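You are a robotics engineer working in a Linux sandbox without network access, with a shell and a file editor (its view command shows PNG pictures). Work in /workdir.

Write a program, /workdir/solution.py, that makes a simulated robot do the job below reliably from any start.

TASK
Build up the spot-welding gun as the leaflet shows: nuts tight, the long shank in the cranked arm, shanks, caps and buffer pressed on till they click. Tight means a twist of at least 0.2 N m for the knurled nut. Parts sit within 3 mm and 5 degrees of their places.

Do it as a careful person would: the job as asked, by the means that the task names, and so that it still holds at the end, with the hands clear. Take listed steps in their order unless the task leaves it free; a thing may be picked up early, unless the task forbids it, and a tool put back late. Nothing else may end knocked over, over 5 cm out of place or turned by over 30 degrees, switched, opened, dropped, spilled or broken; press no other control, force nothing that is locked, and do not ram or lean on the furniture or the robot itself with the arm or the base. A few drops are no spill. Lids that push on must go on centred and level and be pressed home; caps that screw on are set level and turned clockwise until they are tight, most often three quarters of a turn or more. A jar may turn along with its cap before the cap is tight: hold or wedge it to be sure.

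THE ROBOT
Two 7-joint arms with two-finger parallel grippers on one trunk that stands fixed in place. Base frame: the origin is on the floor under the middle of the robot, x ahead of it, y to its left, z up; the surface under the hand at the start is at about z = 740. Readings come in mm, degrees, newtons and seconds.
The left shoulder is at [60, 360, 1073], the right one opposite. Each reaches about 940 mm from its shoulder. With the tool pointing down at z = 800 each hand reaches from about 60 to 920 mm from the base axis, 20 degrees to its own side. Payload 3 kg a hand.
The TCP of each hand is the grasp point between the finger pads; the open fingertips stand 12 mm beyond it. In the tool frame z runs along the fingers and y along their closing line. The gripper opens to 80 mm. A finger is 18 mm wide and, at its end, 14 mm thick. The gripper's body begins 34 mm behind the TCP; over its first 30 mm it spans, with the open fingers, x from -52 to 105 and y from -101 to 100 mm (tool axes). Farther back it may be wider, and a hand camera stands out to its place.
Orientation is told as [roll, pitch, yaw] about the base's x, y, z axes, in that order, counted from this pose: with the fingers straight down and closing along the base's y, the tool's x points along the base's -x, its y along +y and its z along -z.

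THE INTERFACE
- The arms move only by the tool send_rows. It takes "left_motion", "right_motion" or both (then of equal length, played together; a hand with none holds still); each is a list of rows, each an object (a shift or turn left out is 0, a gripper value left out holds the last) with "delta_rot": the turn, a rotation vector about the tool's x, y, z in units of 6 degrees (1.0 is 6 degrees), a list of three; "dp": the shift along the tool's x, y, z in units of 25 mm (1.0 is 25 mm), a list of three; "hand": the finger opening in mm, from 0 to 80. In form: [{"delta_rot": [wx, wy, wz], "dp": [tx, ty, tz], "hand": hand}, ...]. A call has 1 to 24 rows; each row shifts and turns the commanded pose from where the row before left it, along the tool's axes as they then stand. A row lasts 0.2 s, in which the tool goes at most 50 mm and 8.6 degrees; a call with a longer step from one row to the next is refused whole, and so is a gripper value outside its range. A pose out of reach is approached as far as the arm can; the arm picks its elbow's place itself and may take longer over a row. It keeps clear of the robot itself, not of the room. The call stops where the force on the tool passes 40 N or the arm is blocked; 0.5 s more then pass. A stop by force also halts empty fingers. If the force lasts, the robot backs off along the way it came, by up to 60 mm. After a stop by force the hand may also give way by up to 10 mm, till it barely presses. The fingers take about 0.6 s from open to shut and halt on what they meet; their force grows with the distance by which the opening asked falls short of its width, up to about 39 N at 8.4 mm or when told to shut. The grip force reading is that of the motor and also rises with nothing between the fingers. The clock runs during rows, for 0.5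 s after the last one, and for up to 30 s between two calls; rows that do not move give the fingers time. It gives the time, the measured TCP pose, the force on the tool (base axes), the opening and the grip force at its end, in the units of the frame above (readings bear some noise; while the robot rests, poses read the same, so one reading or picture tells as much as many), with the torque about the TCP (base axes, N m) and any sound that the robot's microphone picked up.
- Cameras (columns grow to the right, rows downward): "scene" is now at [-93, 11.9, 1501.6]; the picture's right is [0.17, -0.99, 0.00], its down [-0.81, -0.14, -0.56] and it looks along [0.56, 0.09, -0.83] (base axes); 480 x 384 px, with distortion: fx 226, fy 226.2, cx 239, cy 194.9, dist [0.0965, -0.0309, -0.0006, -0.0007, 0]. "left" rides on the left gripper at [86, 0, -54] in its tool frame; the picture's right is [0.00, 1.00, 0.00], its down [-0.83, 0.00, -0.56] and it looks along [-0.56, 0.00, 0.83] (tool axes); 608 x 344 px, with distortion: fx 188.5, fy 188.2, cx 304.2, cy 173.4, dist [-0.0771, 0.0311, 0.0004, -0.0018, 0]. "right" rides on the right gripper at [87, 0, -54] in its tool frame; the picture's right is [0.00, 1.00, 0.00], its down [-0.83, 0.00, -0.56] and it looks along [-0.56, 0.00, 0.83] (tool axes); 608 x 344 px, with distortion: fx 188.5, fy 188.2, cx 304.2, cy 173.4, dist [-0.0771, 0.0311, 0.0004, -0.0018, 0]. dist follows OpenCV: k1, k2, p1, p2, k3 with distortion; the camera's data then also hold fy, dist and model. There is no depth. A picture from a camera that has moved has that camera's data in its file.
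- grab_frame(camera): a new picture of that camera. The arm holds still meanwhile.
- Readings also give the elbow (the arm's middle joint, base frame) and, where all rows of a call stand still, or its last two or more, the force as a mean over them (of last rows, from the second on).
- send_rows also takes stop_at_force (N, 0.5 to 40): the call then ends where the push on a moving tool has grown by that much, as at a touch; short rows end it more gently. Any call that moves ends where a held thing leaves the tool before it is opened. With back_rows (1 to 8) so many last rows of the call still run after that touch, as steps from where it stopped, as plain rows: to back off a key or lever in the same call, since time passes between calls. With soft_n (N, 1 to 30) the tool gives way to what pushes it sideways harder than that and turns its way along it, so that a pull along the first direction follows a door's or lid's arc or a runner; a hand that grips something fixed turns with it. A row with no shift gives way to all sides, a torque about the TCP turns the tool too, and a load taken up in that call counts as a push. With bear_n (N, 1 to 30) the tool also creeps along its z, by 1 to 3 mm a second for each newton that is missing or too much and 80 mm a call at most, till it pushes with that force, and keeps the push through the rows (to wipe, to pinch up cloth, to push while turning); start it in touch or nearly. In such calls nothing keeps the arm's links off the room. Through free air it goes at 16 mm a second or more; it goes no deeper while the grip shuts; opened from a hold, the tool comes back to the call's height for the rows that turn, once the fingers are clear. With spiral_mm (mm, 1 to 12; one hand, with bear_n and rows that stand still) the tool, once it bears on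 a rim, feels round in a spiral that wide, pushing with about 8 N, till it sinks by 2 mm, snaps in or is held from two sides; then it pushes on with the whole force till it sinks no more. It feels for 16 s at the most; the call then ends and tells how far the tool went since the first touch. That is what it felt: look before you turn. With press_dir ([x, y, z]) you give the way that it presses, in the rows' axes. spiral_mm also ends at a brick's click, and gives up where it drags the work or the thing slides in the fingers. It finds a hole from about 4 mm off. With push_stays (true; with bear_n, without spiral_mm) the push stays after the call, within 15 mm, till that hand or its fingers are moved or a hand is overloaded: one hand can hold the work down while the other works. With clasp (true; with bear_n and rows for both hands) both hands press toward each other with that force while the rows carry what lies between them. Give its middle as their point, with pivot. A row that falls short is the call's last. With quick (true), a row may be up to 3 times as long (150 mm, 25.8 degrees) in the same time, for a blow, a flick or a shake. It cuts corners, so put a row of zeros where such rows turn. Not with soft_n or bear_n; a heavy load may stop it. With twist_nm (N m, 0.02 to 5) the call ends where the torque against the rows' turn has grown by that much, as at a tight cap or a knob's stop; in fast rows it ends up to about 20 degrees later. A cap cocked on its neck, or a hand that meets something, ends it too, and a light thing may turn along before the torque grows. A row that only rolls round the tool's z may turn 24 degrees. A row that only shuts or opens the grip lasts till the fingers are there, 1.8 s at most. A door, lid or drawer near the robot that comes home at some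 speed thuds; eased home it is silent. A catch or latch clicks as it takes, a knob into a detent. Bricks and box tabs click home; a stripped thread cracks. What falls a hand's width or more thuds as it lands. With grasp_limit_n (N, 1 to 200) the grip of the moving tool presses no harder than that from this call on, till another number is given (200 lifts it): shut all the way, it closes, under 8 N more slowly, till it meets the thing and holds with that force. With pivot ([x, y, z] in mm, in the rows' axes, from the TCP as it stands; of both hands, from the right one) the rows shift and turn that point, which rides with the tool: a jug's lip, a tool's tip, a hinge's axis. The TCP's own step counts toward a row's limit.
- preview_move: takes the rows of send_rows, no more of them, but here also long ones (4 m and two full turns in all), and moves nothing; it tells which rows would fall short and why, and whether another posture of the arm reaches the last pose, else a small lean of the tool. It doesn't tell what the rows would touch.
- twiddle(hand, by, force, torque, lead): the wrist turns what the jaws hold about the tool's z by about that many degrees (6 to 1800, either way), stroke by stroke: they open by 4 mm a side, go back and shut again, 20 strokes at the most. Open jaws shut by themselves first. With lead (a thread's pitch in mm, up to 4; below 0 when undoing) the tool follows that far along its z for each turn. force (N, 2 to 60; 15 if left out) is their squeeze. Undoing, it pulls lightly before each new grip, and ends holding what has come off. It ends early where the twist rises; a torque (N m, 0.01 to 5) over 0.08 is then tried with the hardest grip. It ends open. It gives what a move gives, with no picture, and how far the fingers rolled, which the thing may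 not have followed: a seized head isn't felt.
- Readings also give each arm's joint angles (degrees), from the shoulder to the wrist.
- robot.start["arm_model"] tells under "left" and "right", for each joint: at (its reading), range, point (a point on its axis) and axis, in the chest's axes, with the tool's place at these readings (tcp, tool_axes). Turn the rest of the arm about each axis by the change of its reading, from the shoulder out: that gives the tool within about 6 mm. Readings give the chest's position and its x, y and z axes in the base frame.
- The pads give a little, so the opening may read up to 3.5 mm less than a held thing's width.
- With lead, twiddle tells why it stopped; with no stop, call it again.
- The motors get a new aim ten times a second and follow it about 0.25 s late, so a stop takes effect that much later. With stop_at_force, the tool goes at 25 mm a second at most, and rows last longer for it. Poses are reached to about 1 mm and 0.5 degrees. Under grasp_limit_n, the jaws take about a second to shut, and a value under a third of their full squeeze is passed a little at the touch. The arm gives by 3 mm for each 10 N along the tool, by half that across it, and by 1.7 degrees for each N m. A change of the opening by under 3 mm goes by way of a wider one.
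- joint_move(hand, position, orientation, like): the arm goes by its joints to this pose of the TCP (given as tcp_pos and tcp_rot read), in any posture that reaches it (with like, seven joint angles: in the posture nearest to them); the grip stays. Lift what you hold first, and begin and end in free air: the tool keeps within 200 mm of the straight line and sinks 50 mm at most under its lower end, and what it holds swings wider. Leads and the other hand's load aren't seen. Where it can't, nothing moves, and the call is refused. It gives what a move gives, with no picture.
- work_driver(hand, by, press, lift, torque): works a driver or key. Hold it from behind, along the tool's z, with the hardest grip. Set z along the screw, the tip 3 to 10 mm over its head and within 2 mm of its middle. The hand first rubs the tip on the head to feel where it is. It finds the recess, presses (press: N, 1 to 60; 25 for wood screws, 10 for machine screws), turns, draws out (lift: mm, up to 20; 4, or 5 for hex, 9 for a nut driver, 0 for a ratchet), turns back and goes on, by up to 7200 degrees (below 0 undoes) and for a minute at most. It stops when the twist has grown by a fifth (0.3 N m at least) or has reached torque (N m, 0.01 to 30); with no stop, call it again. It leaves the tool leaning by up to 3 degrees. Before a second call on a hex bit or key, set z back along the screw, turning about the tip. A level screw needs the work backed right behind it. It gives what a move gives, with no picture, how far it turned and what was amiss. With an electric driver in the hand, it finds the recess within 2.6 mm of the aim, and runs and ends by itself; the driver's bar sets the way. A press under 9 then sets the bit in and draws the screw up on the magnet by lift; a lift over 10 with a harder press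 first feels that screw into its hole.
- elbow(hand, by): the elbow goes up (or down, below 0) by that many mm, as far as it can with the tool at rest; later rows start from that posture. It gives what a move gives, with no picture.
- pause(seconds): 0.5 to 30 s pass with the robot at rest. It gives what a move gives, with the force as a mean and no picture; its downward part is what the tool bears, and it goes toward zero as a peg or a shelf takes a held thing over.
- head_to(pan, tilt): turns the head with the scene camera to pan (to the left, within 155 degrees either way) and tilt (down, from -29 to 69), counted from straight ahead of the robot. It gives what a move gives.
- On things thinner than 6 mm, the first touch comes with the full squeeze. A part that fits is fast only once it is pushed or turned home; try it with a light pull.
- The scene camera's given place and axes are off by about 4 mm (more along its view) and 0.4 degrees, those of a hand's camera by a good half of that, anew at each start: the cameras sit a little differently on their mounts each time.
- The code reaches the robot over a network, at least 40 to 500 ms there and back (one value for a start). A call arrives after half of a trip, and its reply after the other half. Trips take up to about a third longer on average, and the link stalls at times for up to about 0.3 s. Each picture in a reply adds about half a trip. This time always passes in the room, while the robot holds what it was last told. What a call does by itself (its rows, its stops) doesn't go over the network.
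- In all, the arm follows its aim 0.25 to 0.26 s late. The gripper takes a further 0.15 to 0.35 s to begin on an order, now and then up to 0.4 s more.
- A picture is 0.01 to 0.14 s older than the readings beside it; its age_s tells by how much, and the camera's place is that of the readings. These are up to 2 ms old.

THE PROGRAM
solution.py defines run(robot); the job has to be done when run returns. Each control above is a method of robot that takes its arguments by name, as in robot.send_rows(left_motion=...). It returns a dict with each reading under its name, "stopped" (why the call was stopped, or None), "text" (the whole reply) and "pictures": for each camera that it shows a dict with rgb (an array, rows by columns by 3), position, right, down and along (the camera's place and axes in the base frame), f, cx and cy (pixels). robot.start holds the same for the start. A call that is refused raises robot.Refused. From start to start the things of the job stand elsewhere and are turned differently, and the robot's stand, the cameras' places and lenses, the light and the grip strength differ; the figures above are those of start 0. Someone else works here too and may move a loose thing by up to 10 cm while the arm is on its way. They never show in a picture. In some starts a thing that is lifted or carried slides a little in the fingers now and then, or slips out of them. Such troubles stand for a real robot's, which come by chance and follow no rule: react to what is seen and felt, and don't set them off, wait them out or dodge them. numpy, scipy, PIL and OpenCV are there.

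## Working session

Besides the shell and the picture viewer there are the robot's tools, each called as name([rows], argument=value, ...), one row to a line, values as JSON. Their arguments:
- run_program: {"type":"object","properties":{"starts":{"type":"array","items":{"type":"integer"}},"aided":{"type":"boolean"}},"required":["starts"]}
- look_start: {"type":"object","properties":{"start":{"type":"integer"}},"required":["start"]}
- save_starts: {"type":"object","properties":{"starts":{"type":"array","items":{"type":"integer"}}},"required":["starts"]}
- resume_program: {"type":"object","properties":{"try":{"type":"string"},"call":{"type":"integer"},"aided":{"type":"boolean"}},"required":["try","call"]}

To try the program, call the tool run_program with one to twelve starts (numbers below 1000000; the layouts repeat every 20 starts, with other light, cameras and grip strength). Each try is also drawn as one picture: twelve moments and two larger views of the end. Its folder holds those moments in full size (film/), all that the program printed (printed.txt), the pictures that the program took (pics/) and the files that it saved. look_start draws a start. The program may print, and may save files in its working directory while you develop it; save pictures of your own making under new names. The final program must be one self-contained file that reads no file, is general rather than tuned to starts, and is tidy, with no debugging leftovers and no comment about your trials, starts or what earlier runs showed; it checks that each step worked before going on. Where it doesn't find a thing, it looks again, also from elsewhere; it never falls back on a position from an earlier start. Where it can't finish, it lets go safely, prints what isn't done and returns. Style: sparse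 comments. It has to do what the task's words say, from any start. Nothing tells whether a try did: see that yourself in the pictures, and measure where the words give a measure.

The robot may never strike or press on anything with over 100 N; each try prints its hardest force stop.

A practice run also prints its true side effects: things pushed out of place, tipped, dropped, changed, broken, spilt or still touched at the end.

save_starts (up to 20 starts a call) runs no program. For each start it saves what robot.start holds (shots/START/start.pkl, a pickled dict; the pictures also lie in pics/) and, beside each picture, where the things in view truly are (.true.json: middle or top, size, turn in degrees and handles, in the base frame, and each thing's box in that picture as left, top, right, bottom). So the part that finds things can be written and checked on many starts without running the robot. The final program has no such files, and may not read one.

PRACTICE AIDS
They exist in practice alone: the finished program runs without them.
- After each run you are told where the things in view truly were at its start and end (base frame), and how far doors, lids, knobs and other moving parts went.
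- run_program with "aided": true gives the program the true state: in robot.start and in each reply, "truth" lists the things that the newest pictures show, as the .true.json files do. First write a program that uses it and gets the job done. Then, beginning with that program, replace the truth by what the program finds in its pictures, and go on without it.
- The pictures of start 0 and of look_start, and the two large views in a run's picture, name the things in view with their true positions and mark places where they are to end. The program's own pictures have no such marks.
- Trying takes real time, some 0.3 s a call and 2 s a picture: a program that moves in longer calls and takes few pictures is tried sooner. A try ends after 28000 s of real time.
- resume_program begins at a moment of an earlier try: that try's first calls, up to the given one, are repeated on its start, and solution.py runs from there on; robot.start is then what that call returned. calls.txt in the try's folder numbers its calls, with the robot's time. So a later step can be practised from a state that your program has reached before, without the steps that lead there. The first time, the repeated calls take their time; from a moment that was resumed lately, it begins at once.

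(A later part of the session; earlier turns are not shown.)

View /workdir/v/a.png

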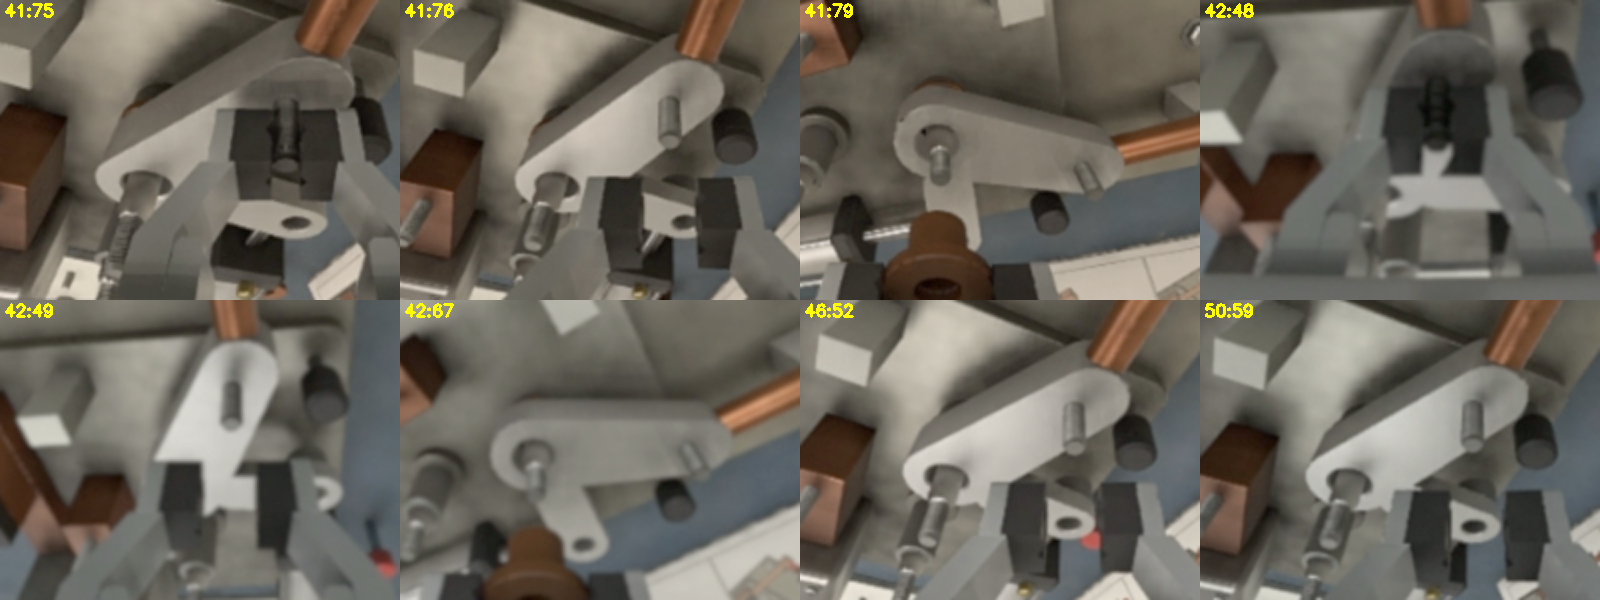

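```bash
cd /workdir && python lg.py 017_start43 7 v | sed -E 's/ t[0-9.]+ / /; s/M\[[^]]*\]//' | cut -c1-220 | sed -n 1,36p; cat runs/017_start43/printed.txt
```

```text
STEP 7 large bush pic49
 choose 35.7 relay R-36/0 y89 large bush [645.6 -195.4 752.2] <T[0.4 -0.6 -0.2] t180> 13s
    [386] l 15  [308.8 538.1 1038.6] r[-0.2 -0.3 -9.9] F[-0.3 0.1 0.4]  gap 14.6 gf 0.0 q[-20 -45 -16 162 -12 62 -35] 
  elbow sag 124
    [387] r elbow {'by': 200} [311.3 -540.1 1039.2] r[0.0 0.1 10.3] F[-0.4 0.0 0.3]  gap 41.1 gf 0.2 q[-21 -44 -15 162 -12 62 -36] 
    [388] r 17  [646.6 -199.8 809.0] r[0.3 -36.0 89.4] F[-0.4 0.9 -0.5]  gap 30.8 gf 0.0 q[18 35 -10 112 64 47 -130] 
    [389] pic 50 right
  approach p50 q0.78 off [-0.1 1.1 -0.0] 0.0  <T[0.5 -1.8 -0.2] t180>
    [390] r 7 {'stop_at_force': 6} [646.1 -201.4 784.3] r[0.3 -36.0 89.3] F[0.0 0.4 0.3]  gap 30.8 gf 0.1 q[18 38 -10 111 66 46 -133] 
    [391] r 1  [645.4 -200.1 784.4] r[-0.3 -36.1 90.2] F[0.5 0.1 -0.1]  gap 30.8 gf 0.0 q[18 38 -10 111 66 46 -134] 
    [392] r 8 {'stop_at_force': 5} [645.0 -199.0 764.5] r[-0.3 -36.2 90.1] F[-1.1 0.1 0.4]  gap 30.8 gf 0.0 q[18 41 -9 110 68 45 -135] 
    [393] r 2  [645.0 -199.0 764.7] r[-0.3 -36.2 90.2] F[-0.3 -0.1 -0.2]  gap 16.9 gf 26.6 q[18 41 -9 110 68 45 -135] 
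    [394] pic 51 right
    [395] r 4 {'stop_at_force': 16} [645.4 -198.5 774.7] r[-0.3 -36.2 90.2] F[-0.6 0.7 -0.3]  gap 16.9 gf 26.6 q[18 39 -9 110 67 46 -134] 
  take gap 16.9/17.4 q0.72  <T[0.3 -1.0 -0.6] t179>
 !set_down
    [396] r 6  [645.7 -196.6 909.8] r[-0.3 -36.2 90.1] F[-0.7 0.3 0.7]  gap 16.9 gf 27.0 q[21 23 -14 115 56 52 -122] 
    [397] r 21  [346.9 151.1 911.2] r[0.0 48.6 149.4] F[-0.3 0.4 -0.6]  gap 16.9 gf 27.0 q[93 28 -22 111 -42 63 -50] 
 !unwind right [92.9 28.4 -22.0 111.1 -42.2 63.0 -50.4]
    [398] r 8  [345.8 151.3 1118.8] r[0.0 48.5 149.3] F[0.0 -0.4 -0.5]  gap 16.9 gf 26.8 q[54 12 24 102 -50 88 -60] 
    [399] r joint_move {'position': [340 -540 1120] 'orientation': [0 0 10] 'like': [33 -35 0 145 0 70 43]} [339.9 -540.2 1120.0] r[0.1 0.3 10.1] F[0.3 0.2 0.6]  gap 16.9 gf 27.1 q[38 -71 -48 144 -45 96 2] 
  elbow sag 284
    [400] r elbow {'by': 200} [339.7 -539.8 1119.9] r[0.0 0.1 9.9] F[0.1 1.0 -0.5]  gap 16.9 gf 26.6 q[-20 -42 -10 149 -7 73 -36] 
    [401] r 24  [381.1 112.2 829.3] r[-0.1 47.0 141.5] F[0.8 -0.8 0.3]  gap 16.9 gf 26.8 q[44 38 26 109 -64 74 -32] 
    [402] r 3  [338.4 155.0 781.1] r[-0.2 50.1 149.9] F[-0.4 0.3 -0.5]  gap 16.9 gf 27.4 q[52 46 25 104 -71 76 -30] 
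    [403] r 14 {'stop_at_force': 3} [338.6 157.7 758.9] r[-0.2 50.1 149.9] F[0.3 0.6 1.1]  gap 16.9 gf 26.7 q[53 49 24 102 -72 75 -29] 
    [404] r 2  [338.6 157.8 758.0] r[-0.2 50.1 149.9] F[-0.7 -0.7 -0.2]  gap 29.5 gf 1.9 q[53 50 24 102 -72 75 -29] 
    [405] r 3  [339.9 158.2 792.7] r[-0.1 50.1 149.9] F[-0.6 0.0 -0.2]  gap 29.5 gf 1.5 q[51 46 26 104 -71 77 -31] 
 !search large bush [348.5 151.4 754.7]
    [406] r 3  [340.3 157.2 839.4] r[-0.1 50.1 149.9] F[0.5 1.0 -0.3]  gap 29.5 gf 1.9 q[50 40 28 106 -68 78 -34] 
  elbow sag 81
    [407] r elbow {'by': 200} [339.9 158.2 839.7] r[-0.2 50.1 149.9] F[-0.1 0.9 0.0]  gap 29.5 gf 1.8 q[55 38 22 106 -65 75 -35] 
    [408] r 24  [341.8 -523.9 1029.7] r[-0.1 3.0 18.4] F[-0.5 -0.6 -0.6]  gap 29.5 gf 1.8 q[-13 -38 -16 159 -14 61 -37] 
    [409] r 2  [309.8 -542.1 1038.8] r[0.1 -0.1 10.0] F[-0.9 0.4 -0.1]  gap 29.5 gf 2.0 q[-18 -45 -18 162 -14 62 -34] 
  elbow sag 69
    [410] l elbow {'by': 200} [308.6 538.2 1038.7] r[0.1 0.0 -10.0] F[0.3 -0.8 -0.9]  gap 14.6 gf 0.1 q[-28 -44 -8 162 -6 61 -40] 
Stopped: the large bush is nowhere to be seen. Not fitted: large bush, small bush, pin, side plate, nut, nut, shunt, nut, nut, short shank, long shank, cap, cap.
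```

```bash
cd /workdir && cat src/e_plan.py
```

```text
# ---------------------------------------------------------------- the bench and the ways to take hold of things

def at(x, y, z, yaw=0):
    return shift(x, y, z) @ turn(Z, yaw)


def across(angle):
    return turn(Z, angle)[:3, 0]


# Where a part is pinched: the point, the closing line (None on a round part), the width there,
# how far the fingertips may go past the point, and a cost for the less handy ones.
HOLDS = {
    'straight arm': [((x, 0, 10), Y, 16, 7, abs(x + 63) / 6) for x in (-63, -53, -73, -85)],
    'clamp plate': [((x, 0, 5), Y, 24, 4, abs(x) / 12) for x in (0, -12, 12, -22, 22)] + [((0, 0, 5), X, 66, 4, 2)],
    'nut': [((0, 0, 10), None, 25.2, 6, 0), ((0, 0, 11.5), None, 25.2, 3, 2)],
    'buffer': [((0, 0, 11), None, 18, 7, 0), ((0, 0, 13), None, 18, 4, 1.5), ((0, 0, 5), None, 18, 4, 3)],
    'washer': [((0, 0, 2.4), None, 34, 8, 0)],
    'sleeve': [((0, 0, 21), None, 19.6, 8, 0), ((0, 0, 25), None, 19.6, 4, 1.5)],
    'cranked arm': [((*CRANK_STUD, 30), across(a), 7.6, 5, abs(a - 116) / 40) for a in (116, 86, 146, 56, 176, 26)]
    + [((*s * across(151)[:2], 10), across(61), 37.4 - s / 8, 7, 3 + abs(s - 63) / 6) for s in (63, 56, 48)],
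    'large bush': [((0, 0, 22), None, 30, 4, 0), ((0, 0, 5), None, 17.4, 4, 2)],
    'small bush': [((0, 0, 12), None, 20, 4, 0), ((0, 0, 2), None, 11.4, 3, 3)],
    'pin': [((0, 0, 33), None, 18, 4, 0)],
    'side plate': [((x, 0, 5), Y, 32, 4, abs(x) / 12) for x in (0, -12, 12, -24, 24)],
    'shunt': [((-87, 10.3, 7), across(46), 14, 5.5, 0), ((-76, 3.7, 7), across(70), 14, 5.5, 0.5),
              ((-94, 20.7, 7), across(22), 14, 5.5, 0.5)],
    'short shank': [((0, 0, 27), None, 16, 4, 0)],
    'long shank': [((0, 0, 33), None, 16, 4, 0)],
    'cap': [((0, 0, 11), None, 16, 4, 0)],
}
ROUND = {name for name, holds in HOLDS.items() if holds[0][1] is None}
# One that lies on its side can also be taken by its two ends.
for _name in ROUND - {'washer'}:
    _length = SHAPES[_name].points[:, 2].max()
    HOLDS[_name].append(((0, 0, _length / 2), Z, _length, 4, 3))
TWO_WAY = {'clamp plate', 'side plate'}
# These tip in the fingers unless the hand stands square over them.
HEAVY = {'straight arm', 'cranked arm', 'shunt'}
# The tilts at which a part can lie, the handiest first.
RESTS = {'nut': (0, 90, 180), 'buffer': (0, 90, 180), 'sleeve': (0, 90), 'large bush': (0, 73, 180), 'small bush': (0, 67, 180),
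         'pin': (0, 79, 180), 'short shank': (90,), 'long shank': (90,), 'cap': (90, 0, 180), 'clamp plate': (0, 90)}
# How far over its seat a part may be let go.
DROPS = {'washer': (0, 8, 14), 'sleeve': (0, 6), 'large bush': (3,), 'small bush': (3,)}
PITCHES = (0, 10, -10, 18, -18, 25, -25, 32, -31, 39, -36, 45, 52)


class Part:
    def __init__(self, name, pose):
        self.name, self.shape, self.pose = name, SHAPES[name], pose
        self.step = None
        self.just_found = self.strayed = False

    @property
    def centre(self):
        return apply(self.pose, self.shape.centre)

    @property
    def floor(self):
        return apply(self.pose, self.shape.points)[:, 2].min()

    @property
    def lying(self):
        return self.name in ROUND and abs(self.pose[2, 2]) < 0.8

    def overlaps(self, other):
        return any(b.shape.distance(apply(inv(b.pose) @ a.pose, [s.centre for s in a.shape.solids])).min() < 2
                   for a, b in ((self, other), (other, self)))


@functools.cache
def part_bulk(name):
    return Bulk([(s, np.eye(4)) for s in SHAPES[name].solids])


class Bench:
    def __init__(self, gun, tray, leaflet):
        self.gun, self.tray, self.leaflet = gun, tray, leaflet
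        self.outline, self.parts, self.step = None, [], None
        self.empty_grabs = []

    def things(self, without=None):
        fixed = [(GUN, self.gun), (TRAY, self.tray), (LEAFLET, self.leaflet)]
        return fixed + [(p.shape, p.pose) for p in self.parts if p is not without]

    def loose(self, name=None):
        return [p for p in self.parts if p.step is None and name in (None, p.name)]

    def fitted(self, name):
        return next(p for p in self.parts if p.step and p.name == name)

    def seat(self, step):
        T = (self.gun if step.host == 'gun' else self.fitted(step.host).pose) @ step.seat
        if step.name == 'shunt':
            terminal = apply(self.gun, (*STUDS['terminal'][:2], 55))
            T = at(*terminal, heading(apply(T, (*FAR_LUG, 0)) - terminal) - heading(FAR_LUG))
        return T

    def move_host(self, host, pose):
        host.pose = pose
        for part in self.parts:
            if part.step and part.step.host == host.name:
                part.pose = self.seat(part.step)

    def obstacles(self, near, reach, without=None, above=0):
        """The solids within reach of a point that stand higher than a level."""
        placed = [(s, T) for shape, T in self.things(without) for s in shape.solids
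                  if norm(apply(T, s.centre) - near) < reach + s.radius and apply(T, s.points)[:, 2].max() > above]
        return Bulk(placed or [(LEAFLET.solids[0], self.leaflet)])

    def ground(self, part):
        """The level that the fingers have to stay above; the tray's pegs leave room under a part."""
        on_tray = TRAY.solids[0].distance(apply(inv(self.tray), (*part.centre[:2], BENCH_LEVEL + 4)))[0] < 0
        return min(part.floor, BENCH_LEVEL + 8) if on_tray else part.floor

    def levels_under(self, point, without=None):
        """The heights of the surfaces that lie over and under the point."""
        levels = {BENCH_LEVEL}
        for shape, T in self.things(without):
            for solid in shape.solids if norm((apply(T, shape.centre) - point)[:2]) < shape.radius else []:
                top = apply(T, solid.points)[:, 2].max()
                if solid.distance(apply(inv(T), (*point[:2], top - 0.5)))[0] < 0:
                    levels.add(round(top, 1))
        return levels

    def headroom(self, part, things=None):
        """How well the part clears what overhangs it when it is lifted straight up."""
        floor, reach = part.floor, 50 + part.shape.radius
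        over = [(s, T) for shape, T in things or self.things(part) for s in shape.solids
                if norm(apply(T, s.centre) - part.centre) < reach + s.radius and apply(T, s.points)[:, 2].min() > floor + 4]
        return min(Bulk(over).clearance(part_bulk(part.name), shift(0, 0, h) @ part.pose) for h in (8, 20, 32, 45)) if over else 25

    def admits(self, part):
        """Whether the part can lie so: it touches something, and is not sunk in a block of the gun. It may stand on a post."""
        P = apply(inv(self.gun) @ part.pose, np.vstack([part.shape.P[::3], part.shape.centre]))
        sunk = -min(s.distance(P).min() for s in GUN.solids if s.paint != 'steel' or s.radius > 35)
        air = min(part.floor - BENCH_LEVEL, self.obstacles(part.centre, part.shape.radius).clearance(part_bulk(part.name), part.pose))
        return sunk < 4.5 and air < 3.5 and part.floor > BENCH_LEVEL - 2.5

    def margin(self, part, T):
        """How far inside the bench's edges the part would be."""
        return -self.outline.distance(apply(T, part.shape.points)).max()

    @contextlib.contextmanager
    def supposing(self, part, pose):
        before, part.pose = part.pose, pose
        yield
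        part.pose = before


def spun_to(pose, direction):
    """The pose of a round part, turned about its own axis till its y lies toward the direction."""
    return pose @ turn(Z, heading(direction @ pose[:3, :3]) - 90)


def on_bench(shape, T, level=BENCH_LEVEL):
    return shift(0, 0, level - apply(T, shape.points)[:, 2].min()) @ T


def crowding(clearance, needed=1.0):
    return np.inf if clearance < needed else 4 * (max(0, 9 - clearance) / 8) ** 2


def effort(arm, T):
    strain = arm.strain(T)
    return np.inf if strain > 1 else 2 * strain ** 2 + 2 * strain ** 6


def fingertip_drop(tool, width):
    """How far the lowest corner of the fingers lies below the middle of their ends."""
    return 9 * abs(tool[2, 0]) + (width / 2 + 18) * abs(tool[2, 1])


class Grip:
    """One way to take a part: the tool's pose, the opening on the way in, and the part's pose in the tool."""

    def __init__(self, arm, part, pose, hold, tool, ground):
        self.arm, self.part, self.pose, self.hold, self.tool, self.ground = arm, part, pose, hold, tool, ground
        point, _, self.width, past, cost = hold
        self.cost, self.opening, self.quality = np.inf, None, None
        aside, _, ahead = (apply(pose, point) - tool[:3, 3]) @ tool[:3, :3]
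        pitch, roll = np.degrees(np.arcsin(tool[2, :2]))
        lowest = tool[2, 3] + 12 * tool[2, 2] - fingertip_drop(tool, self.width)
        if abs(aside) < 5 and (2 if part.lying else -1) < 12 - ahead < past + 0.01 and lowest > ground + 0.69 and abs(roll) < 35:
            skew = min(angle_between(tool[:3, 2], -pose[:3, 2]) / 3, 4) if part.name in HEAVY else 0
            self.cost = (cost + skew + (pitch / 28) ** 2 + 0.3 * (pitch < -1) + abs(roll) / 8 + (aside / 4) ** 2
                         + (past - 12 + ahead) / 4 + effort(arm, tool))
            if self.cost < np.inf:
                self.cost += arm.awkwardness(tool)

    def held(self):
        return inv(self.tool) @ (self.pose if self.hold[1] is not None else spun_to(self.pose, self.tool[:3, 1]))

    @property
    def key(self):
        return self.arm.name, (self.held * (20, 20, 20, 0.5)).round().astype(int).tobytes()

    def varied(self, v):
        point = apply(self.pose, self.hold[0])
        tool = turned_about(self.tool, point, self.tool[:3, 1], 4 * v[0]) @ shift(2 * v[1], 0, v[2])
        if self.hold[1] is None:
            tool = turned_about(tool, point, self.pose[:3, 2], 4 * v[3])
        return Grip(self.arm, self.part, self.pose, self.hold, tool, self.ground)


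def grip_poses(part, pose, point, closing):
    """The tool's poses with its fingers on either side of the point."""
    if closing is None:
        level = spun_to(pose, np.cross(Z, pose[:3, 2] + 1e-3 * X))
        spins = [half + s for half in (0, 180) for s in (0, 6, -6, 11, -11, 17, -17)] if part.lying else range(0, 360, 15)
        lines = [level[:3, :3] @ across(90 + spin) for spin in spins]
    else:
        lines = [side * pose[:3, :3] @ closing for side in (1, -1)]
    return [tool_pose(point, heading(line) - 90, pitch, np.degrees(np.arcsin(line[2])))
            for line in lines if abs(line[2]) < 0.57 for pitch in PITCHES]


def grips(bench, arms, part):
    return grips_in_reach(bench, arms, part) if bench.headroom(part) > -2.5 else []


def grips_in_reach(bench, arms, part):
    """The handiest come first."""
    poses, ground, found = [part.pose], bench.ground(part), []
    if part.name == 'sleeve' and part.lying:
        poses.append(turned_about(part.pose, part.centre, Z, 180))
    for pose, hold in itertools.product(poses, HOLDS[part.name]):
        point, closing, width, past, _ = hold
        for tool in grip_poses(part, pose, apply(pose, point), closing):
            depth = min(past, (tool[2, 3] - ground - 0.7 - fingertip_drop(tool, width)) / -tool[2, 2])
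            found += [Grip(arm, part, pose, hold, tool @ shift(0, 0, depth - 12), ground) for arm in arms]
    return sorted((g for g in found if g.cost < np.inf), key=lambda g: g.cost)


def hand_room(around, tool, gap, needed=1):
    """The hand's clearance at the pose and on its way down to it."""
    room = 25
    for height in (0, 12, 26, 45):
        if room >= needed:
            room = min(room, around.clearance(hand_bulk(round(gap)), shift(0, 0, height) @ tool))
    return room


def room_cost(around, floor, tool, width, slack):
    """The cost of the hand's nearness to other things, and the widest safe opening."""
    best = np.inf, width + slack[-1]
    if hand_bulk(None).lowest(tool) > floor + 3:
        for extra in slack:
            cost = crowding(hand_room(around, tool, width + extra)) + (slack[0] - extra) / 6
            best = min(best, (cost, width + extra))
            if cost < 0.5:
                break
    return best


def fouls_part(grip):
    hand = hand_bulk(round(grip.width + 2) if grip.part.name in ROUND else None)
    return hand.clearance(part_bulk(grip.part.name), grip.held) < 0.3


def grip_room(around, grip):
    if fouls_part(grip):
        return np.inf
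    cost, grip.opening = room_cost(around, grip.ground, grip.tool, grip.width, (14, 9, 5))
    return cost


def surroundings(bench, part):
    return bench.obstacles(part.centre, 260, part, bench.ground(part) + 1)


def with_eased(bench, part, options):
    """The grips, and with them the most promising ones shifted and leaned into what room there is."""
    around, starts = surroundings(bench, part), []

    def tightness(grip):
        if grip.cost == np.inf or hand_bulk(None).lowest(grip.tool) < grip.ground + 3 or fouls_part(grip):
            return np.inf
        return grip.cost + 2 * crowding(hand_room(around, grip.tool, grip.width + 6, -4), -np.inf)

    for _, grip in cheapest((tightness(g), g) for g in options):
        if len(starts) < 10 and all(g.arm is not grip.arm or apart(g.tool, grip.tool) > 35 for g in starts):
            starts.append(grip)
    return sorted(options + [climb(tightness, g, Grip.varied, 120)[1] for g in starts], key=lambda g: g.cost)


def free_grips(bench, part, options):
    """The grips that have room, with their costs."""
    around = surroundings(bench, part)
    for grip in options:
        cost = grip.cost + grip_room(around, grip)
        if cost < np.inf:
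            yield cost, grip


def best_way_in(grip, held, target, around):
    """The cost of bringing the held part to its place, the part's pose there, and how far over it to let go."""
    name, options, best = grip.part.name, [], (np.inf, None, 0)
    for spin in range(0, 360, 15) if name in ROUND else (0, 180) if name in TWO_WAY else (0,):
        tool = target @ turn(Z, spin) @ inv(held)
        lean = angle_between(tool[:3, 2], -Z)
        if lean < 70 and abs(tool[2, 1]) < 0.55:
            options.append((effort(grip.arm, tool) + (lean / 40) ** 2 + 6 * abs(tool[2, 1]) + grip.arm.awkwardness(tool), tool))
    for (cost, tool), drop in itertools.product(cheapest(options), DROPS.get(name, (0,))):
        if cost + drop / 8 < best[0]:
            cost += drop / 8 + room_cost(around, BENCH_LEVEL, shift(0, 0, drop + 2) @ tool, grip.width, (7,))[0] / 2
            if cost < best[0]:
                best = cost, tool @ held, drop
    return best


def plan_direct(bench, part, options, target, bound=np.inf):
    """The cost of the best grip that both lifts the part and brings it to the target, and that grip."""
    here, there = surroundings(bench, part), bench.obstacles(target[:3, 3], 330, part)
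    ways, best = {}, (bound, None)
    for grip in options:
        if grip.cost >= best[0]:
            break
        if grip.key not in ways:
            ways[grip.key] = best_way_in(grip, grip.held, target, there)[0]
        if grip.cost + ways[grip.key] < best[0]:
            best = least(best, (grip.cost + ways[grip.key] + grip_room(here, grip), grip))
    return best if best[1] else (np.inf, None)


LEANS = np.array([tool_pose((0, 0, 0), 0, pitch, roll) for pitch in range(-60, 61, 2) for roll in range(-24, 25, 6)])


def set_downs(name, width, held):
    """How the held part can be set on the bench: the cost, its pose when let go, and the pose it comes to rest in."""
    shape, poses, options = SHAPES[name], LEANS @ held, []
    up = poses[:, 2, :3]
    rests = [(0, 0), (0, 180)] if name in TWO_WAY | {'washer', 'sleeve'} else [(0, RESTS.get(name, (0,))[0])]
    for rank, rest in rests + list(enumerate(RESTS.get(name, ())))[1:]:
        leeway = 2 if (name, rest) == ('pin', 0) else 18 if name in ROUND - {'washer'} and not rest % 180 else 32
        side = unit(up * (1, 1, 0) if name in ROUND else up * Y)
        wanted = np.sin(np.radians(rest)) * side + np.cos(np.radians(rest)) * Z
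        off = np.degrees(np.arccos(np.clip((up * wanted).sum(1), -1, 1)))
        costs = 9 * rank + (off / 12) ** 2 + 2 * (1 + LEANS[:, 2, 2]) + 3 * abs(LEANS[:, 2, 1])
        for k in sorted(np.flatnonzero(off <= leeway), key=costs.__getitem__):
            if options and costs[k] > options[0][0]:
                break
            T = on_bench(shape, shift(-apply(poses[k], shape.centre)) @ poses[k])
            body, fingers = (hand_bulk(gap).lowest(T @ inv(held)) - BENCH_LEVEL for gap in (None, round(width + 8)))
            lift = 0 if body > 3.5 and fingers > 0.3 else max(6 - body, 3 - fingers)
            # A small part that is to fall on its side anyway may be let go from a little higher.
            if lift <= (14 if name in ROUND and rest % 180 else 0):
                fallen = turned_about(T, apply(T, shape.centre), unit(np.cross(T[:3, :3] @ wanted[k], Z)), off[k])
                cost = costs[k] + crowding(body + lift) / 2 + lift / 2
                options = cheapest(options + [(cost, shift(0, 0, lift) @ T, on_bench(shape, fallen))], 1)
    return options


def free_spots(bench, arms, part, near):
    P = level_grid(200, 900, -600, 800, BENCH_LEVEL + 4, 25).reshape(-1, 3)
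    room = np.min([shape.distance(apply(inv(T), P)) for shape, T in bench.things(part) + [(GUN_SPACE, bench.gun)]]
                  + [-bench.outline.distance(P)], 0)
    need = min(part.shape.radius, 50) + 22
    options = [(sum(min(effort(arm, tool_pose(p)), 4) for arm in arms) + norm(p - near) / 250 + 4 * need / r, p)
               for p, r in zip(P, room) if r > need]
    spots = []
    for _, p in cheapest(options):
        if all(norm(p - q) > 45 for q in spots):
            spots.append(p)
    return [p * (1, 1, 0) for p in spots]


def best_set_down(bench, arms, grip, held, target, onward):
    """A free spot for the held part: the cost, its pose when let go and at rest. onward() rates the pose at rest."""
    part, options = grip.part, []
    around = bench.obstacles(target[:3, 3], 2000, part)
    for cost, T, rest in set_downs(part.name, grip.width, held):
        for rank, spot in enumerate(free_spots(bench, arms, part, target[:3, 3])):
            placings = [at(*spot, yaw) for yaw in range(0, 360, 30)]
            placings = cheapest((effort(grip.arm, S @ T @ inv(held)) + grip.arm.awkwardness(S @ T @ inv(held)), S) for S in placings)
            roomy = [(c, S) for c, S in placings if bench.margin(part, S @ T) > 18 and around.clearance(part_bulk(part.name), S @ T) > 15
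                     and around.clearance(hand_bulk(round(grip.width + 14)), S @ T @ inv(held)) > 8]
            for c, S in roomy[:1] if part.name in ROUND and rest[2, 2] > 0.9 else roomy[::3]:
                with bench.supposing(part, S @ rest):
                    options.append((cost + c + rank / 10 + onward(), S @ T, S @ rest))
            if len(cheapest(options)) >= 4 or len(options) > 24:
                break
    return least((np.inf, None, None), *options)


def anywhere(bench, arms, grip):
    """A pose for the held part on a free spot, with the hand upright."""
    tools = [tool_pose(spot, yaw) for spot in free_spots(bench, arms, grip.part, grip.arm.pose[:3, 3])[:5] for yaw in range(0, 360, 30)]
    around = bench.obstacles(tools[0][:3, 3], 2000, grip.part)
    poses = [on_bench(grip.part.shape, tool @ grip.held) for tool in tools]
    return min(poses, key=lambda T: effort(grip.arm, T @ inv(grip.held)) + max(0, 12 - bench.margin(grip.part, T))
               + max(0, 12 - around.clearance(part_bulk(grip.part.name), T))
               + max(0, 8 - around.clearance(hand_bulk(round(grip.width + 14)), T @ inv(grip.held))))


def grip_cost(bench, arms, part):
    return min([cost for cost, _ in itertools.islice(free_grips(bench, part, grips(bench, arms, part)), 6)] + [np.inf])


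def onward_cost(bench, arms, part, target):
    """What it takes to go on from where the part lies; a round one may have to be turned over first."""
    cost = plan_direct(bench, part, grips(bench, arms, part), target, 20)[0]
    return min(cost, 14 + grip_cost(bench, arms, part)) if part.name in ROUND and part.pose[2, 2] < 0.8 else cost


def plan_relay(bench, arms, part, options, target):
    """The cost of the best grip for setting the part down the right way up and in easier reach, and that grip."""
    seen, plans = {}, []
    for cost, grip in free_grips(bench, part, options):
        if grip.key not in seen:
            seen[grip.key] = set_downs(part.name, grip.width, grip.held)
        plans += [(cost + way[0], cost, grip) for way in seen[grip.key]]
    for _, cost, grip in cheapest(plans, 3):
        cost += best_set_down(bench, arms, grip, grip.held, target, lambda: onward_cost(bench, arms, part, target))[0]
        if cost < np.inf:
            return cost, grip
    return np.inf, None


def presses_on(part):
    """The costs and poses of a shut hand that presses on top of the part."""
    P = apply(part.pose, part.shape.points)
    top = P[P[:, 2] > P[:, 2].max() - 0.5].mean(0)
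    points = [top] if part.name in ROUND else [apply(part.pose, hold[0]) for hold in HOLDS[part.name][-5:]]
    for (rank, point), yaw, pitch in itertools.product(enumerate(points), range(0, 360, 15), (0, 12, -12, 22, -22, 32)):
        tool = tool_pose((*point[:2], top[2] + 6), yaw, pitch) @ shift(0, 0, -12)
        for _ in range(3):
            tool = shift(0, 0, -hand_bulk(0).clearance(part_bulk(part.name), inv(tool) @ part.pose)) @ tool
        yield (pitch / 20) ** 2 + rank / 2, tool


def pushes_on(part, way):
    """The costs and poses of a shut hand that stands behind a small part to push it that way."""
    P = apply(part.pose, part.shape.points) - part.centre
    for yaw, pitch, height in itertools.product(range(0, 360, 15), (0, 15, -15), (-0.6, 0, 0.5) if part.name in ROUND else ()):
        tool = tool_pose(part.centre + height * P[:, 2].max() * Z, way + yaw, pitch) @ shift(0, 0, -12)
        fingers = np.array([(x, y, z) for x in (-9, 9) for y in (-15, 15) for z in (4, 12)]) @ tool[:3, :3].T + 12 * -tool[:3, 2]
        back = (fingers @ across(way)).max() - (P @ across(way)).min() + 2.5
        if tool[2, 3] + 12 * tool[2, 2] - fingertip_drop(tool, 0) > part.floor + 1.5:
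            yield 2 + (wrap(yaw, 90) / 25) ** 2 + (pitch / 20) ** 2 + 3 * max(height, 0), shift(-back * across(way)) @ tool


def slides(bench, part, way, around):
    """How far the part can slide that way, and the shift to where it comes to rest, which may be on a lower level."""
    bulk, drop = part_bulk(part.name), 0
    start = min(around(0).clearance(bulk, part.pose), 0.5)
    for length in range(5, 181, 5):
        move = shift(length * across(way) - drop * Z)
        if around(drop).clearance(bulk, move @ part.pose) < start - 1.2 or bench.margin(part, move @ part.pose) < 15:
            return
        if length in (15, 30, 45, 60, 90, 120, 150, 180):
            under = [level for level in bench.levels_under(apply(move, part.centre), part) if level < part.floor + 3]
            fall = round(max(part.floor - max(under + [BENCH_LEVEL]), 0))
            if fall < 3 or around(fall).clearance(bulk, shift(length * across(way) - fall * Z) @ part.pose) > 0:
                yield length, fall * (fall >= 3)
                if fall >= 3 and part.name in ROUND:
                    return


def plan_drag(bench, arms, part):
    """For a part that lies too tight for the fingers: the cost, arm, tool pose and shift to slide it out by a fingertip,
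    and whether that presses on its top."""
    around = functools.cache(lambda fall: bench.obstacles(part.centre, 420, part, part.floor - fall + 1))
    samples = []
    for grip in grips_in_reach(bench, arms, part):
        if len(samples) < 40 and all(apart(grip.tool, other.tool) > 35 for other in samples) and not fouls_part(grip):
            samples.append(grip)

    def tightness(move, fall):
        best = 22 - min(around(fall).clearance(part_bulk(part.name), move @ part.pose), 25) / 3
        for grip in samples:
            cost = grip.cost + min(min(effort(arm, move @ grip.tool) for arm in arms), 30) - effort(grip.arm, grip.tool)
            if cost < best:
                best = min(best, cost + 1.5 * crowding(hand_room(around(fall), move @ grip.tool, grip.width + 9, -4), -np.inf))
        return best

    def usable(options):
        options = [(cost + effort(arm, tool) + arm.awkwardness(tool), arm, tool) for cost, tool in options for arm in arms]
        return cheapest((cost + room_cost(around(0), part.floor, tool, 0, (2,))[0] / 2, arm, tool) for cost, arm, tool in cheapest(options))

    on_top, now, ends = usable(presses_on(part)), tightness(np.eye(4), 0), []
    for way in heading(part.pose[:3, 2]) * part.lying + np.arange(0, 360, 22.5):
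        for length, fall in slides(bench, part, way, around):
            cost = tightness(shift(length * across(way) - fall * Z), fall)
            if cost < now - 0.5:
                ends.append((cost + length / 50 + fall / 10, way, length))
    behind, best = functools.cache(lambda way: usable(pushes_on(part, way))), (np.inf,)
    for cost, way, length in cheapest(ends):
        if cost >= best[0]:
            break
        rolling = 8 * part.lying * abs(across(way + 90) @ part.pose[:3, 2]) + 2 * part.lying
        options = [(c + rolling, arm, tool, True) for c, arm, tool in on_top] + [(*o, False) for o in behind(way)]
        for extra, arm, tool, pressing in cheapest(options):
            if cost + extra >= best[0]:
                break
            path = [shift(s * across(way)) @ tool for s in np.arange(length + 3, 0, -7)]
            if arm.strain(path[0]) < 1 and all(around(0).clearance(hand_bulk(2), T) > 1.2 for T in path):
                best = cost + extra, arm, tool, (length + 2.5 * (not pressing)) * across(way), pressing
    return best
```

```bash
cd /workdir && ls && wc -l src/*.py && cat build.sh && cat hook.py
```

```text
__pycache__
acc.py
acc2.py
ba.py
bak
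build.sh
c1.py
c2.py
c3.py
cal0.pkl
ch.py
com.py
com2.py
dev.py
drops.py
dry.py
fake.py
fix.pkl
g1.py
g2.py
g3.py
g4.py
g5.py
hook.py
lay.py
lg.py
m.py
mc.py
mc0.txt
mc1.txt
o0
o0.old
o1
o1.old
pics
plan_view.py
plot.py
post.py
pr.py
prof.out
replay.out
replay.py
runs
rv.py
shots
solution.py
sp.py
src
start0
sub.py
sv.py
t.py
tl.py
top.py
tr.py
up.py
v
x1.py
x2.py
x3.py
x4.py
x5.py
x6.py
x7.py
x8.py
x9.py
xh.py
xlib.py
   262 src/a_geom.py
   114 src/b_model.py
   181 src/c_view.py
   224 src/d_arm.py
   502 src/e_plan.py
    42 src/f_move.py
   107 src/g_find.py
   256 src/h_parts.py
    54 src/k_steps.py
   162 src/m_job.py
   152 src/n_hands.py
   430 src/p_fit.py
  2486 total
cat src/[a-y]_*.py > solution.py; [ "$1" = final ] || cat hook.py $1 >> solution.py; python -m py_compile solution.py && wc -l solution.py

import pickle,time,traceback,sys
np.set_printoptions(precision=1,suppress=True,linewidth=170)
LOG=open('log.txt','w'); T0=time.time(); SP=[None]; ITEMS={}; QUIET=[0]
def log(*a): print(*a,file=LOG,flush=True)
def r1(v): return str(np.round(np.asarray(v,float),1).tolist()).replace(', ',' ')
class Spy:
    def __init__(s,r): s.r=r; s.start=r.start; s.Refused=r.Refused; s.n=0; s.pics=0; s.clock=0; SP[0]=s
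    def __getattr__(s,name):
        def f(**k):
            o=getattr(s.r,name)(**k); s.n+=1
            if name!='grab_frame':
                h=k.get('hand') or ('left' if 'left_motion' in k else 'right'); s.clock=o['clock']
                extra={a:str(b)[:200] for a,b in o.items() if not a.startswith(('left','right','chest','head','text','pictures','clock','stops so','truth','stopped in','arm_model')) and b}
                extra.update({a:str(b)[:200] for a,b in o.items() if a.startswith(('the left','the right')) and b})
                log(f"    [{s.n}] {h[0]} {name if name!='send_rows' else len(k[h+'_motion'])} {({a:b for a,b in k.items() if 'motion' not in a and a not in('hand','press_dir')}) or ''} t{o['clock']} {o[h+'_tcp_pos']} r{o[h+'_tcp_rot']} F{o[h+'_force']} M{o[h+'_moment']} gap {o[h+'_finger_gap']} gf {o[h+'_gripper_force']} q{[round(q) for q in o[h+'_joint angles']]} {extra or ''}".replace(', ',' '))
            else: s.last=o['pictures'][k['camera']]; s.truth=o.get('truth') or []; s.truth=s.truth.get('things',[]) if isinstance(s.truth,dict) else s.truth
            if name=='grab_frame' and k['camera']=='scene': pickle.dump(s.last,open(f'scene{s.n}.pkl','wb'))
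            return o
        return f
_look=Arm.look
def look(self):
    v=_look(self); r=self.robot; r.pics+=1; v.number=r.pics; log(f'    [{r.n}] pic {r.pics} {self.name}')
    pic=dict(r.last); pic['rgb']=cv2.imencode('.jpg',np.asarray(pic['rgb'],np.uint8),[1,97,cv2.IMWRITE_JPEG_SAMPLING_FACTOR,cv2.IMWRITE_JPEG_SAMPLING_FACTOR_444])[1]
    b=ST[0].bench
    pickle.dump(dict(truth=r.truth,pic=pic,arm=self.name,tool=v.tool,gap=self.gap,mount=self.mount,bias=self.bias.copy(),balance=self.balance,bench=state(ST[0]) if b.outline else None),open(f'p{r.pics:03d}.pkl','wb'))
    return v
Arm.look=look
ST=[None]
def state(st): return dict(gun=st.bench.gun,tray=st.bench.tray,leaflet=st.bench.leaflet,outline=st.bench.outline.points,parts=[(p.name,p.pose,0,p.step is not None) for p in st.bench.parts],arms={a.name:(a.mount,a.bias,a.balance) for a in st.arms},load={a.name:(a.load.part.name,a.load.held) for a in st.arms if a.load})
def wrap_(owner,name,before=None,after=None,quiet=False):
    f=getattr(owner,name) if owner else globals()[name]
    def g(*a,**k):
        c=before(*a,**k) if before else None
        QUIET[0]+=quiet
        try: o=f(*a,**k)
        finally: QUIET[0]-=quiet
        if after: after(o,c,*a,**k)
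        return o
    if owner: setattr(owner,name,g)
    else: globals()[name]=g
def desc(g): return '%s%d/%d y%d'%(g.arm.name[0].upper(),np.degrees(np.arcsin(g.tool[2,0])),np.degrees(np.arcsin(g.tool[2,1])),heading(g.tool[:3,1])-90)
def tru(name,T):
    c=apply(T,SHAPES[name].centre); w=name.split()
    ts=[t for t in getattr(SP[0],'truth',[]) if 'centre' in t and all(x in t['name'].split() for x in w)]
    if not ts: return ''
    t=min(ts,key=lambda t:norm(t['centre']-c)); return ' <T%s t%d%s>'%(r1(t['centre']-c),t.get('tilt',0),'' if name in ROUND else ' y%.0f'%wrap(t['yaw']-heading(T[:3,0]),180))
def pd(p): return '%s %s t%d'%(p.name,r1(p.centre),angle_between(p.pose[:3,2],Z))+tru(p.name,p.pose)
def keep(views,name,T):
    for v in views: ITEMS.setdefault(v.number,[]).append((name,T,v.T))
    pickle.dump(ITEMS,open('items.pkl','wb'))
def _sv(o,c,st): pickle.dump(state(st),open('survey.pkl','wb')); log('SURVEY gun',r1(st.bench.gun[:3,3]),'missing',st.missing(),'cpu',round(time.process_time()))
wrap_(Station,'survey',lambda st:ST.__setitem__(0,st),_sv,True)
wrap_(None,'build',lambda st,s:log(f'STEP {[x is s for x in STEPS].index(True)} {s.name} t{SP[0].clock} pic{SP[0].pics}'))
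wrap_(None,'choose',lambda *a:time.process_time(),lambda o,c,*a:a[2] and log(' choose %.1f'%o[0],o[1] and o[1][0],o[1] and (desc(o[1][1])+' '+pd(o[1][1].part) if o[1][0]!='drag' else '%s %s %s '%(o[1][2].name,r1(o[1][4][:2]),o[1][5])+pd(o[1][1])),'%.0fs'%(time.process_time()-c)))
def _rf(o,c,views,name,T,doubt):
    if not QUIET[0]: keep(views,name,o[0]); log('  %s p%d q%.2f off'%(sys._getframe(2).f_code.co_name,views[0].number,o[1]),r1(apply(o[0],SHAPES[name].centre)-apply(T,SHAPES[name].centre)),'%.1f'%rotvec(o[0]@inv(T))[2],tru(name,o[0]))
wrap_(None,'refined',None,_rf)
wrap_(Station,'review',lambda st,*a:list(st.bench.parts),lambda o,c,st,views,*a:log(' !review',len(views),'last p%d'%(views[-1].number if views else 0),'forgot',[pd(p) for p in c if p not in st.bench.parts],'found',[pd(p) for p in st.bench.parts if p not in c],'missing',st.missing()),True)
wrap_(Station,'search',lambda st,n,p:log(' !search',n,r1(p)))
wrap_(Station,'travel',None,lambda o,c,st,a,g,*x:o or log(' !travel failed',a.name,r1(g[:3,3]),r1(a.pose[:3,3]),a.reply['stopped']))
def _rg(o,c,st,v,name,*a):
    if name!='gun':
        hp=st.bench.fitted(name).pose; h=inv(st.bench.gun)@hp; keep([v],name,hp)
        log('  register p%d'%v.number,'host %s %.1f'%(r1(h[:3,3]),heading(h[:3,0])),tru(name,hp))
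wrap_(Station,'register',None,_rg)
wrap_(Station,'unwind',lambda st,a:log(' !unwind',a.name,r1(a.joints)))
def _ch(o,c,st,v,g):
    d=inv(c)@g.held; keep([v],g.part.name,v.tool@g.held); m=norm(apply(g.held,g.part.shape.centre)-apply(c,g.part.shape.centre))
    log(' !hold' if not o or m>1.5 else '  hold','p%d'%v.number,o,r1(apply(g.held,g.part.shape.centre)-apply(c,g.part.shape.centre)),r1(rotvec(g.held@inv(c))),tru(g.part.name,v.tool@g.held))
wrap_(None,'check_hold',lambda st,v,g:g.held,_ch)
wrap_(None,'take',None,lambda o,c,st,g:log('  take gap %.1f/%.1f q%.2f'%(g.arm.gap,g.width,g.quality),tru(g.part.name,g.part.pose)) if o else log(' !take failed'))
wrap_(None,'bring',None,lambda o,c,st,a,s:o[0] is None and log(' !bring failed gap',a.gap))
def _po(o,c,a,s,pose,drop,firm):
    e=(inv(pose)@a.pose@a.load.held)[:3,3]
    log('  push' if o and not PECK else ' !push' if o else ' !push failed','calls',SP[0].n-c,'at',r1(e),'drop',drop,'misses',' '.join(PECK),a.sounds,'pitch %.0f'%angle_between(a.pose[:3,2],-Z)); PECK.clear(); POSE[0]=None
PECK=[]; POSE=[None]
def _pb(a,s,pose,*x): POSE[0]=pose; return SP[0].n
wrap_(None,'push_on',_pb,_po)
wrap_(None,'next_spot',None,lambda o,c,centre,m:PECK.append(r1(m[-1])))
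def _in(o,c,a,*offs):
    if POSE[0] is not None and a.load: log('    . at',r1((inv(POSE[0])@a.pose@a.load.held)[:3,3]),'F',r1(o@POSE[0][:3,:3]),a.sounds or '')
REST=[0]
wrap_(Arm,'inch',None,_in)
def _hs(o,c,views,shape,seat,top):
    name=next(n for n in SHAPES if SHAPES[n] is shape)
    if not QUIET[0]: keep(views,name,o[1]); log('  seen' if len(views)==1 else ' !seen',[v.number for v in views],'h%.1f q%.2f'%((inv(seat)@o[1])[2,3],o[0]),tru(name,seat))
wrap_(None,'height_seen',None,_hs)
wrap_(None,'lies_true',lambda *a:SP[0].n,lambda o,c,*a:log(' !not true') if not o else SP[0].n-c>1 and log('  trued'))
wrap_(None,'press_down',None,lambda o,c,st,p,f:log(' !press',p.name,st.sounds))
GAPS=[]
wrap_(Arm,'squeeze',None,lambda o,c,a,f,*x:GAPS.append('%d:%.1f%s'%(f,a.gap,a.reply.get('heard') and '*' or '')))
wrap_(None,'pinch',lambda *a:GAPS.clear(),lambda o,c,st,p,s:log('  pinch' if o else ' !pinch failed',' '.join(GAPS),st.sounds))
wrap_(None,'reseat',lambda *a:GAPS.clear(),lambda o,c,st,p:log(' !reseat',p.name,' '.join(GAPS),st.sounds))
wrap_(None,'slide',None,lambda o,c,a,m,p:log('  slid',r1(o),'of',r1(m)))
wrap_(None,'check_pin',lambda st:log('STEP 20 check'))
wrap_(Arm,'raise_elbow',lambda a:log('  elbow sag %.0f'%a.elbow_sag))
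wrap_(None,'swing_crank',lambda st:SP[0].n,lambda o,c,st:log('  swing calls',SP[0].n-c))
wrap_(None,'make_fast',None,lambda o,c,st,a,p,s:log('  fast' if o else ' !not fast',st.sounds))
TURN=[]
def _rt(o,c,a,yaw,pace=23,**k):
    if k: TURN.append('%d%s'%(c-a.polar(a.pose)[2],('' if o else '*')+('' if pace>3 else '#%.2f'%a.reply[a.name+'_moment'][2])))
wrap_(None,'roll_to',lambda a,*x,**k:a.polar(a.aim)[2],_rt)
wrap_(None,'tighten',lambda *a:TURN.clear(),lambda o,c,*a:log('  tighten' if o else ' !tighten failed',o and o.name,sum(int(t.split('*')[0].split('#')[0]) for t in TURN),' '.join(TURN[-4:]),len(TURN)))
wrap_(None,'set_down',lambda *a:log(' !set_down'))
_run=run
def run(robot):
    r=Spy(robot)
    try: _run(r)
    except Exception: log(traceback.format_exc()); print(traceback.format_exc()[-600:])
    log(*s)
```

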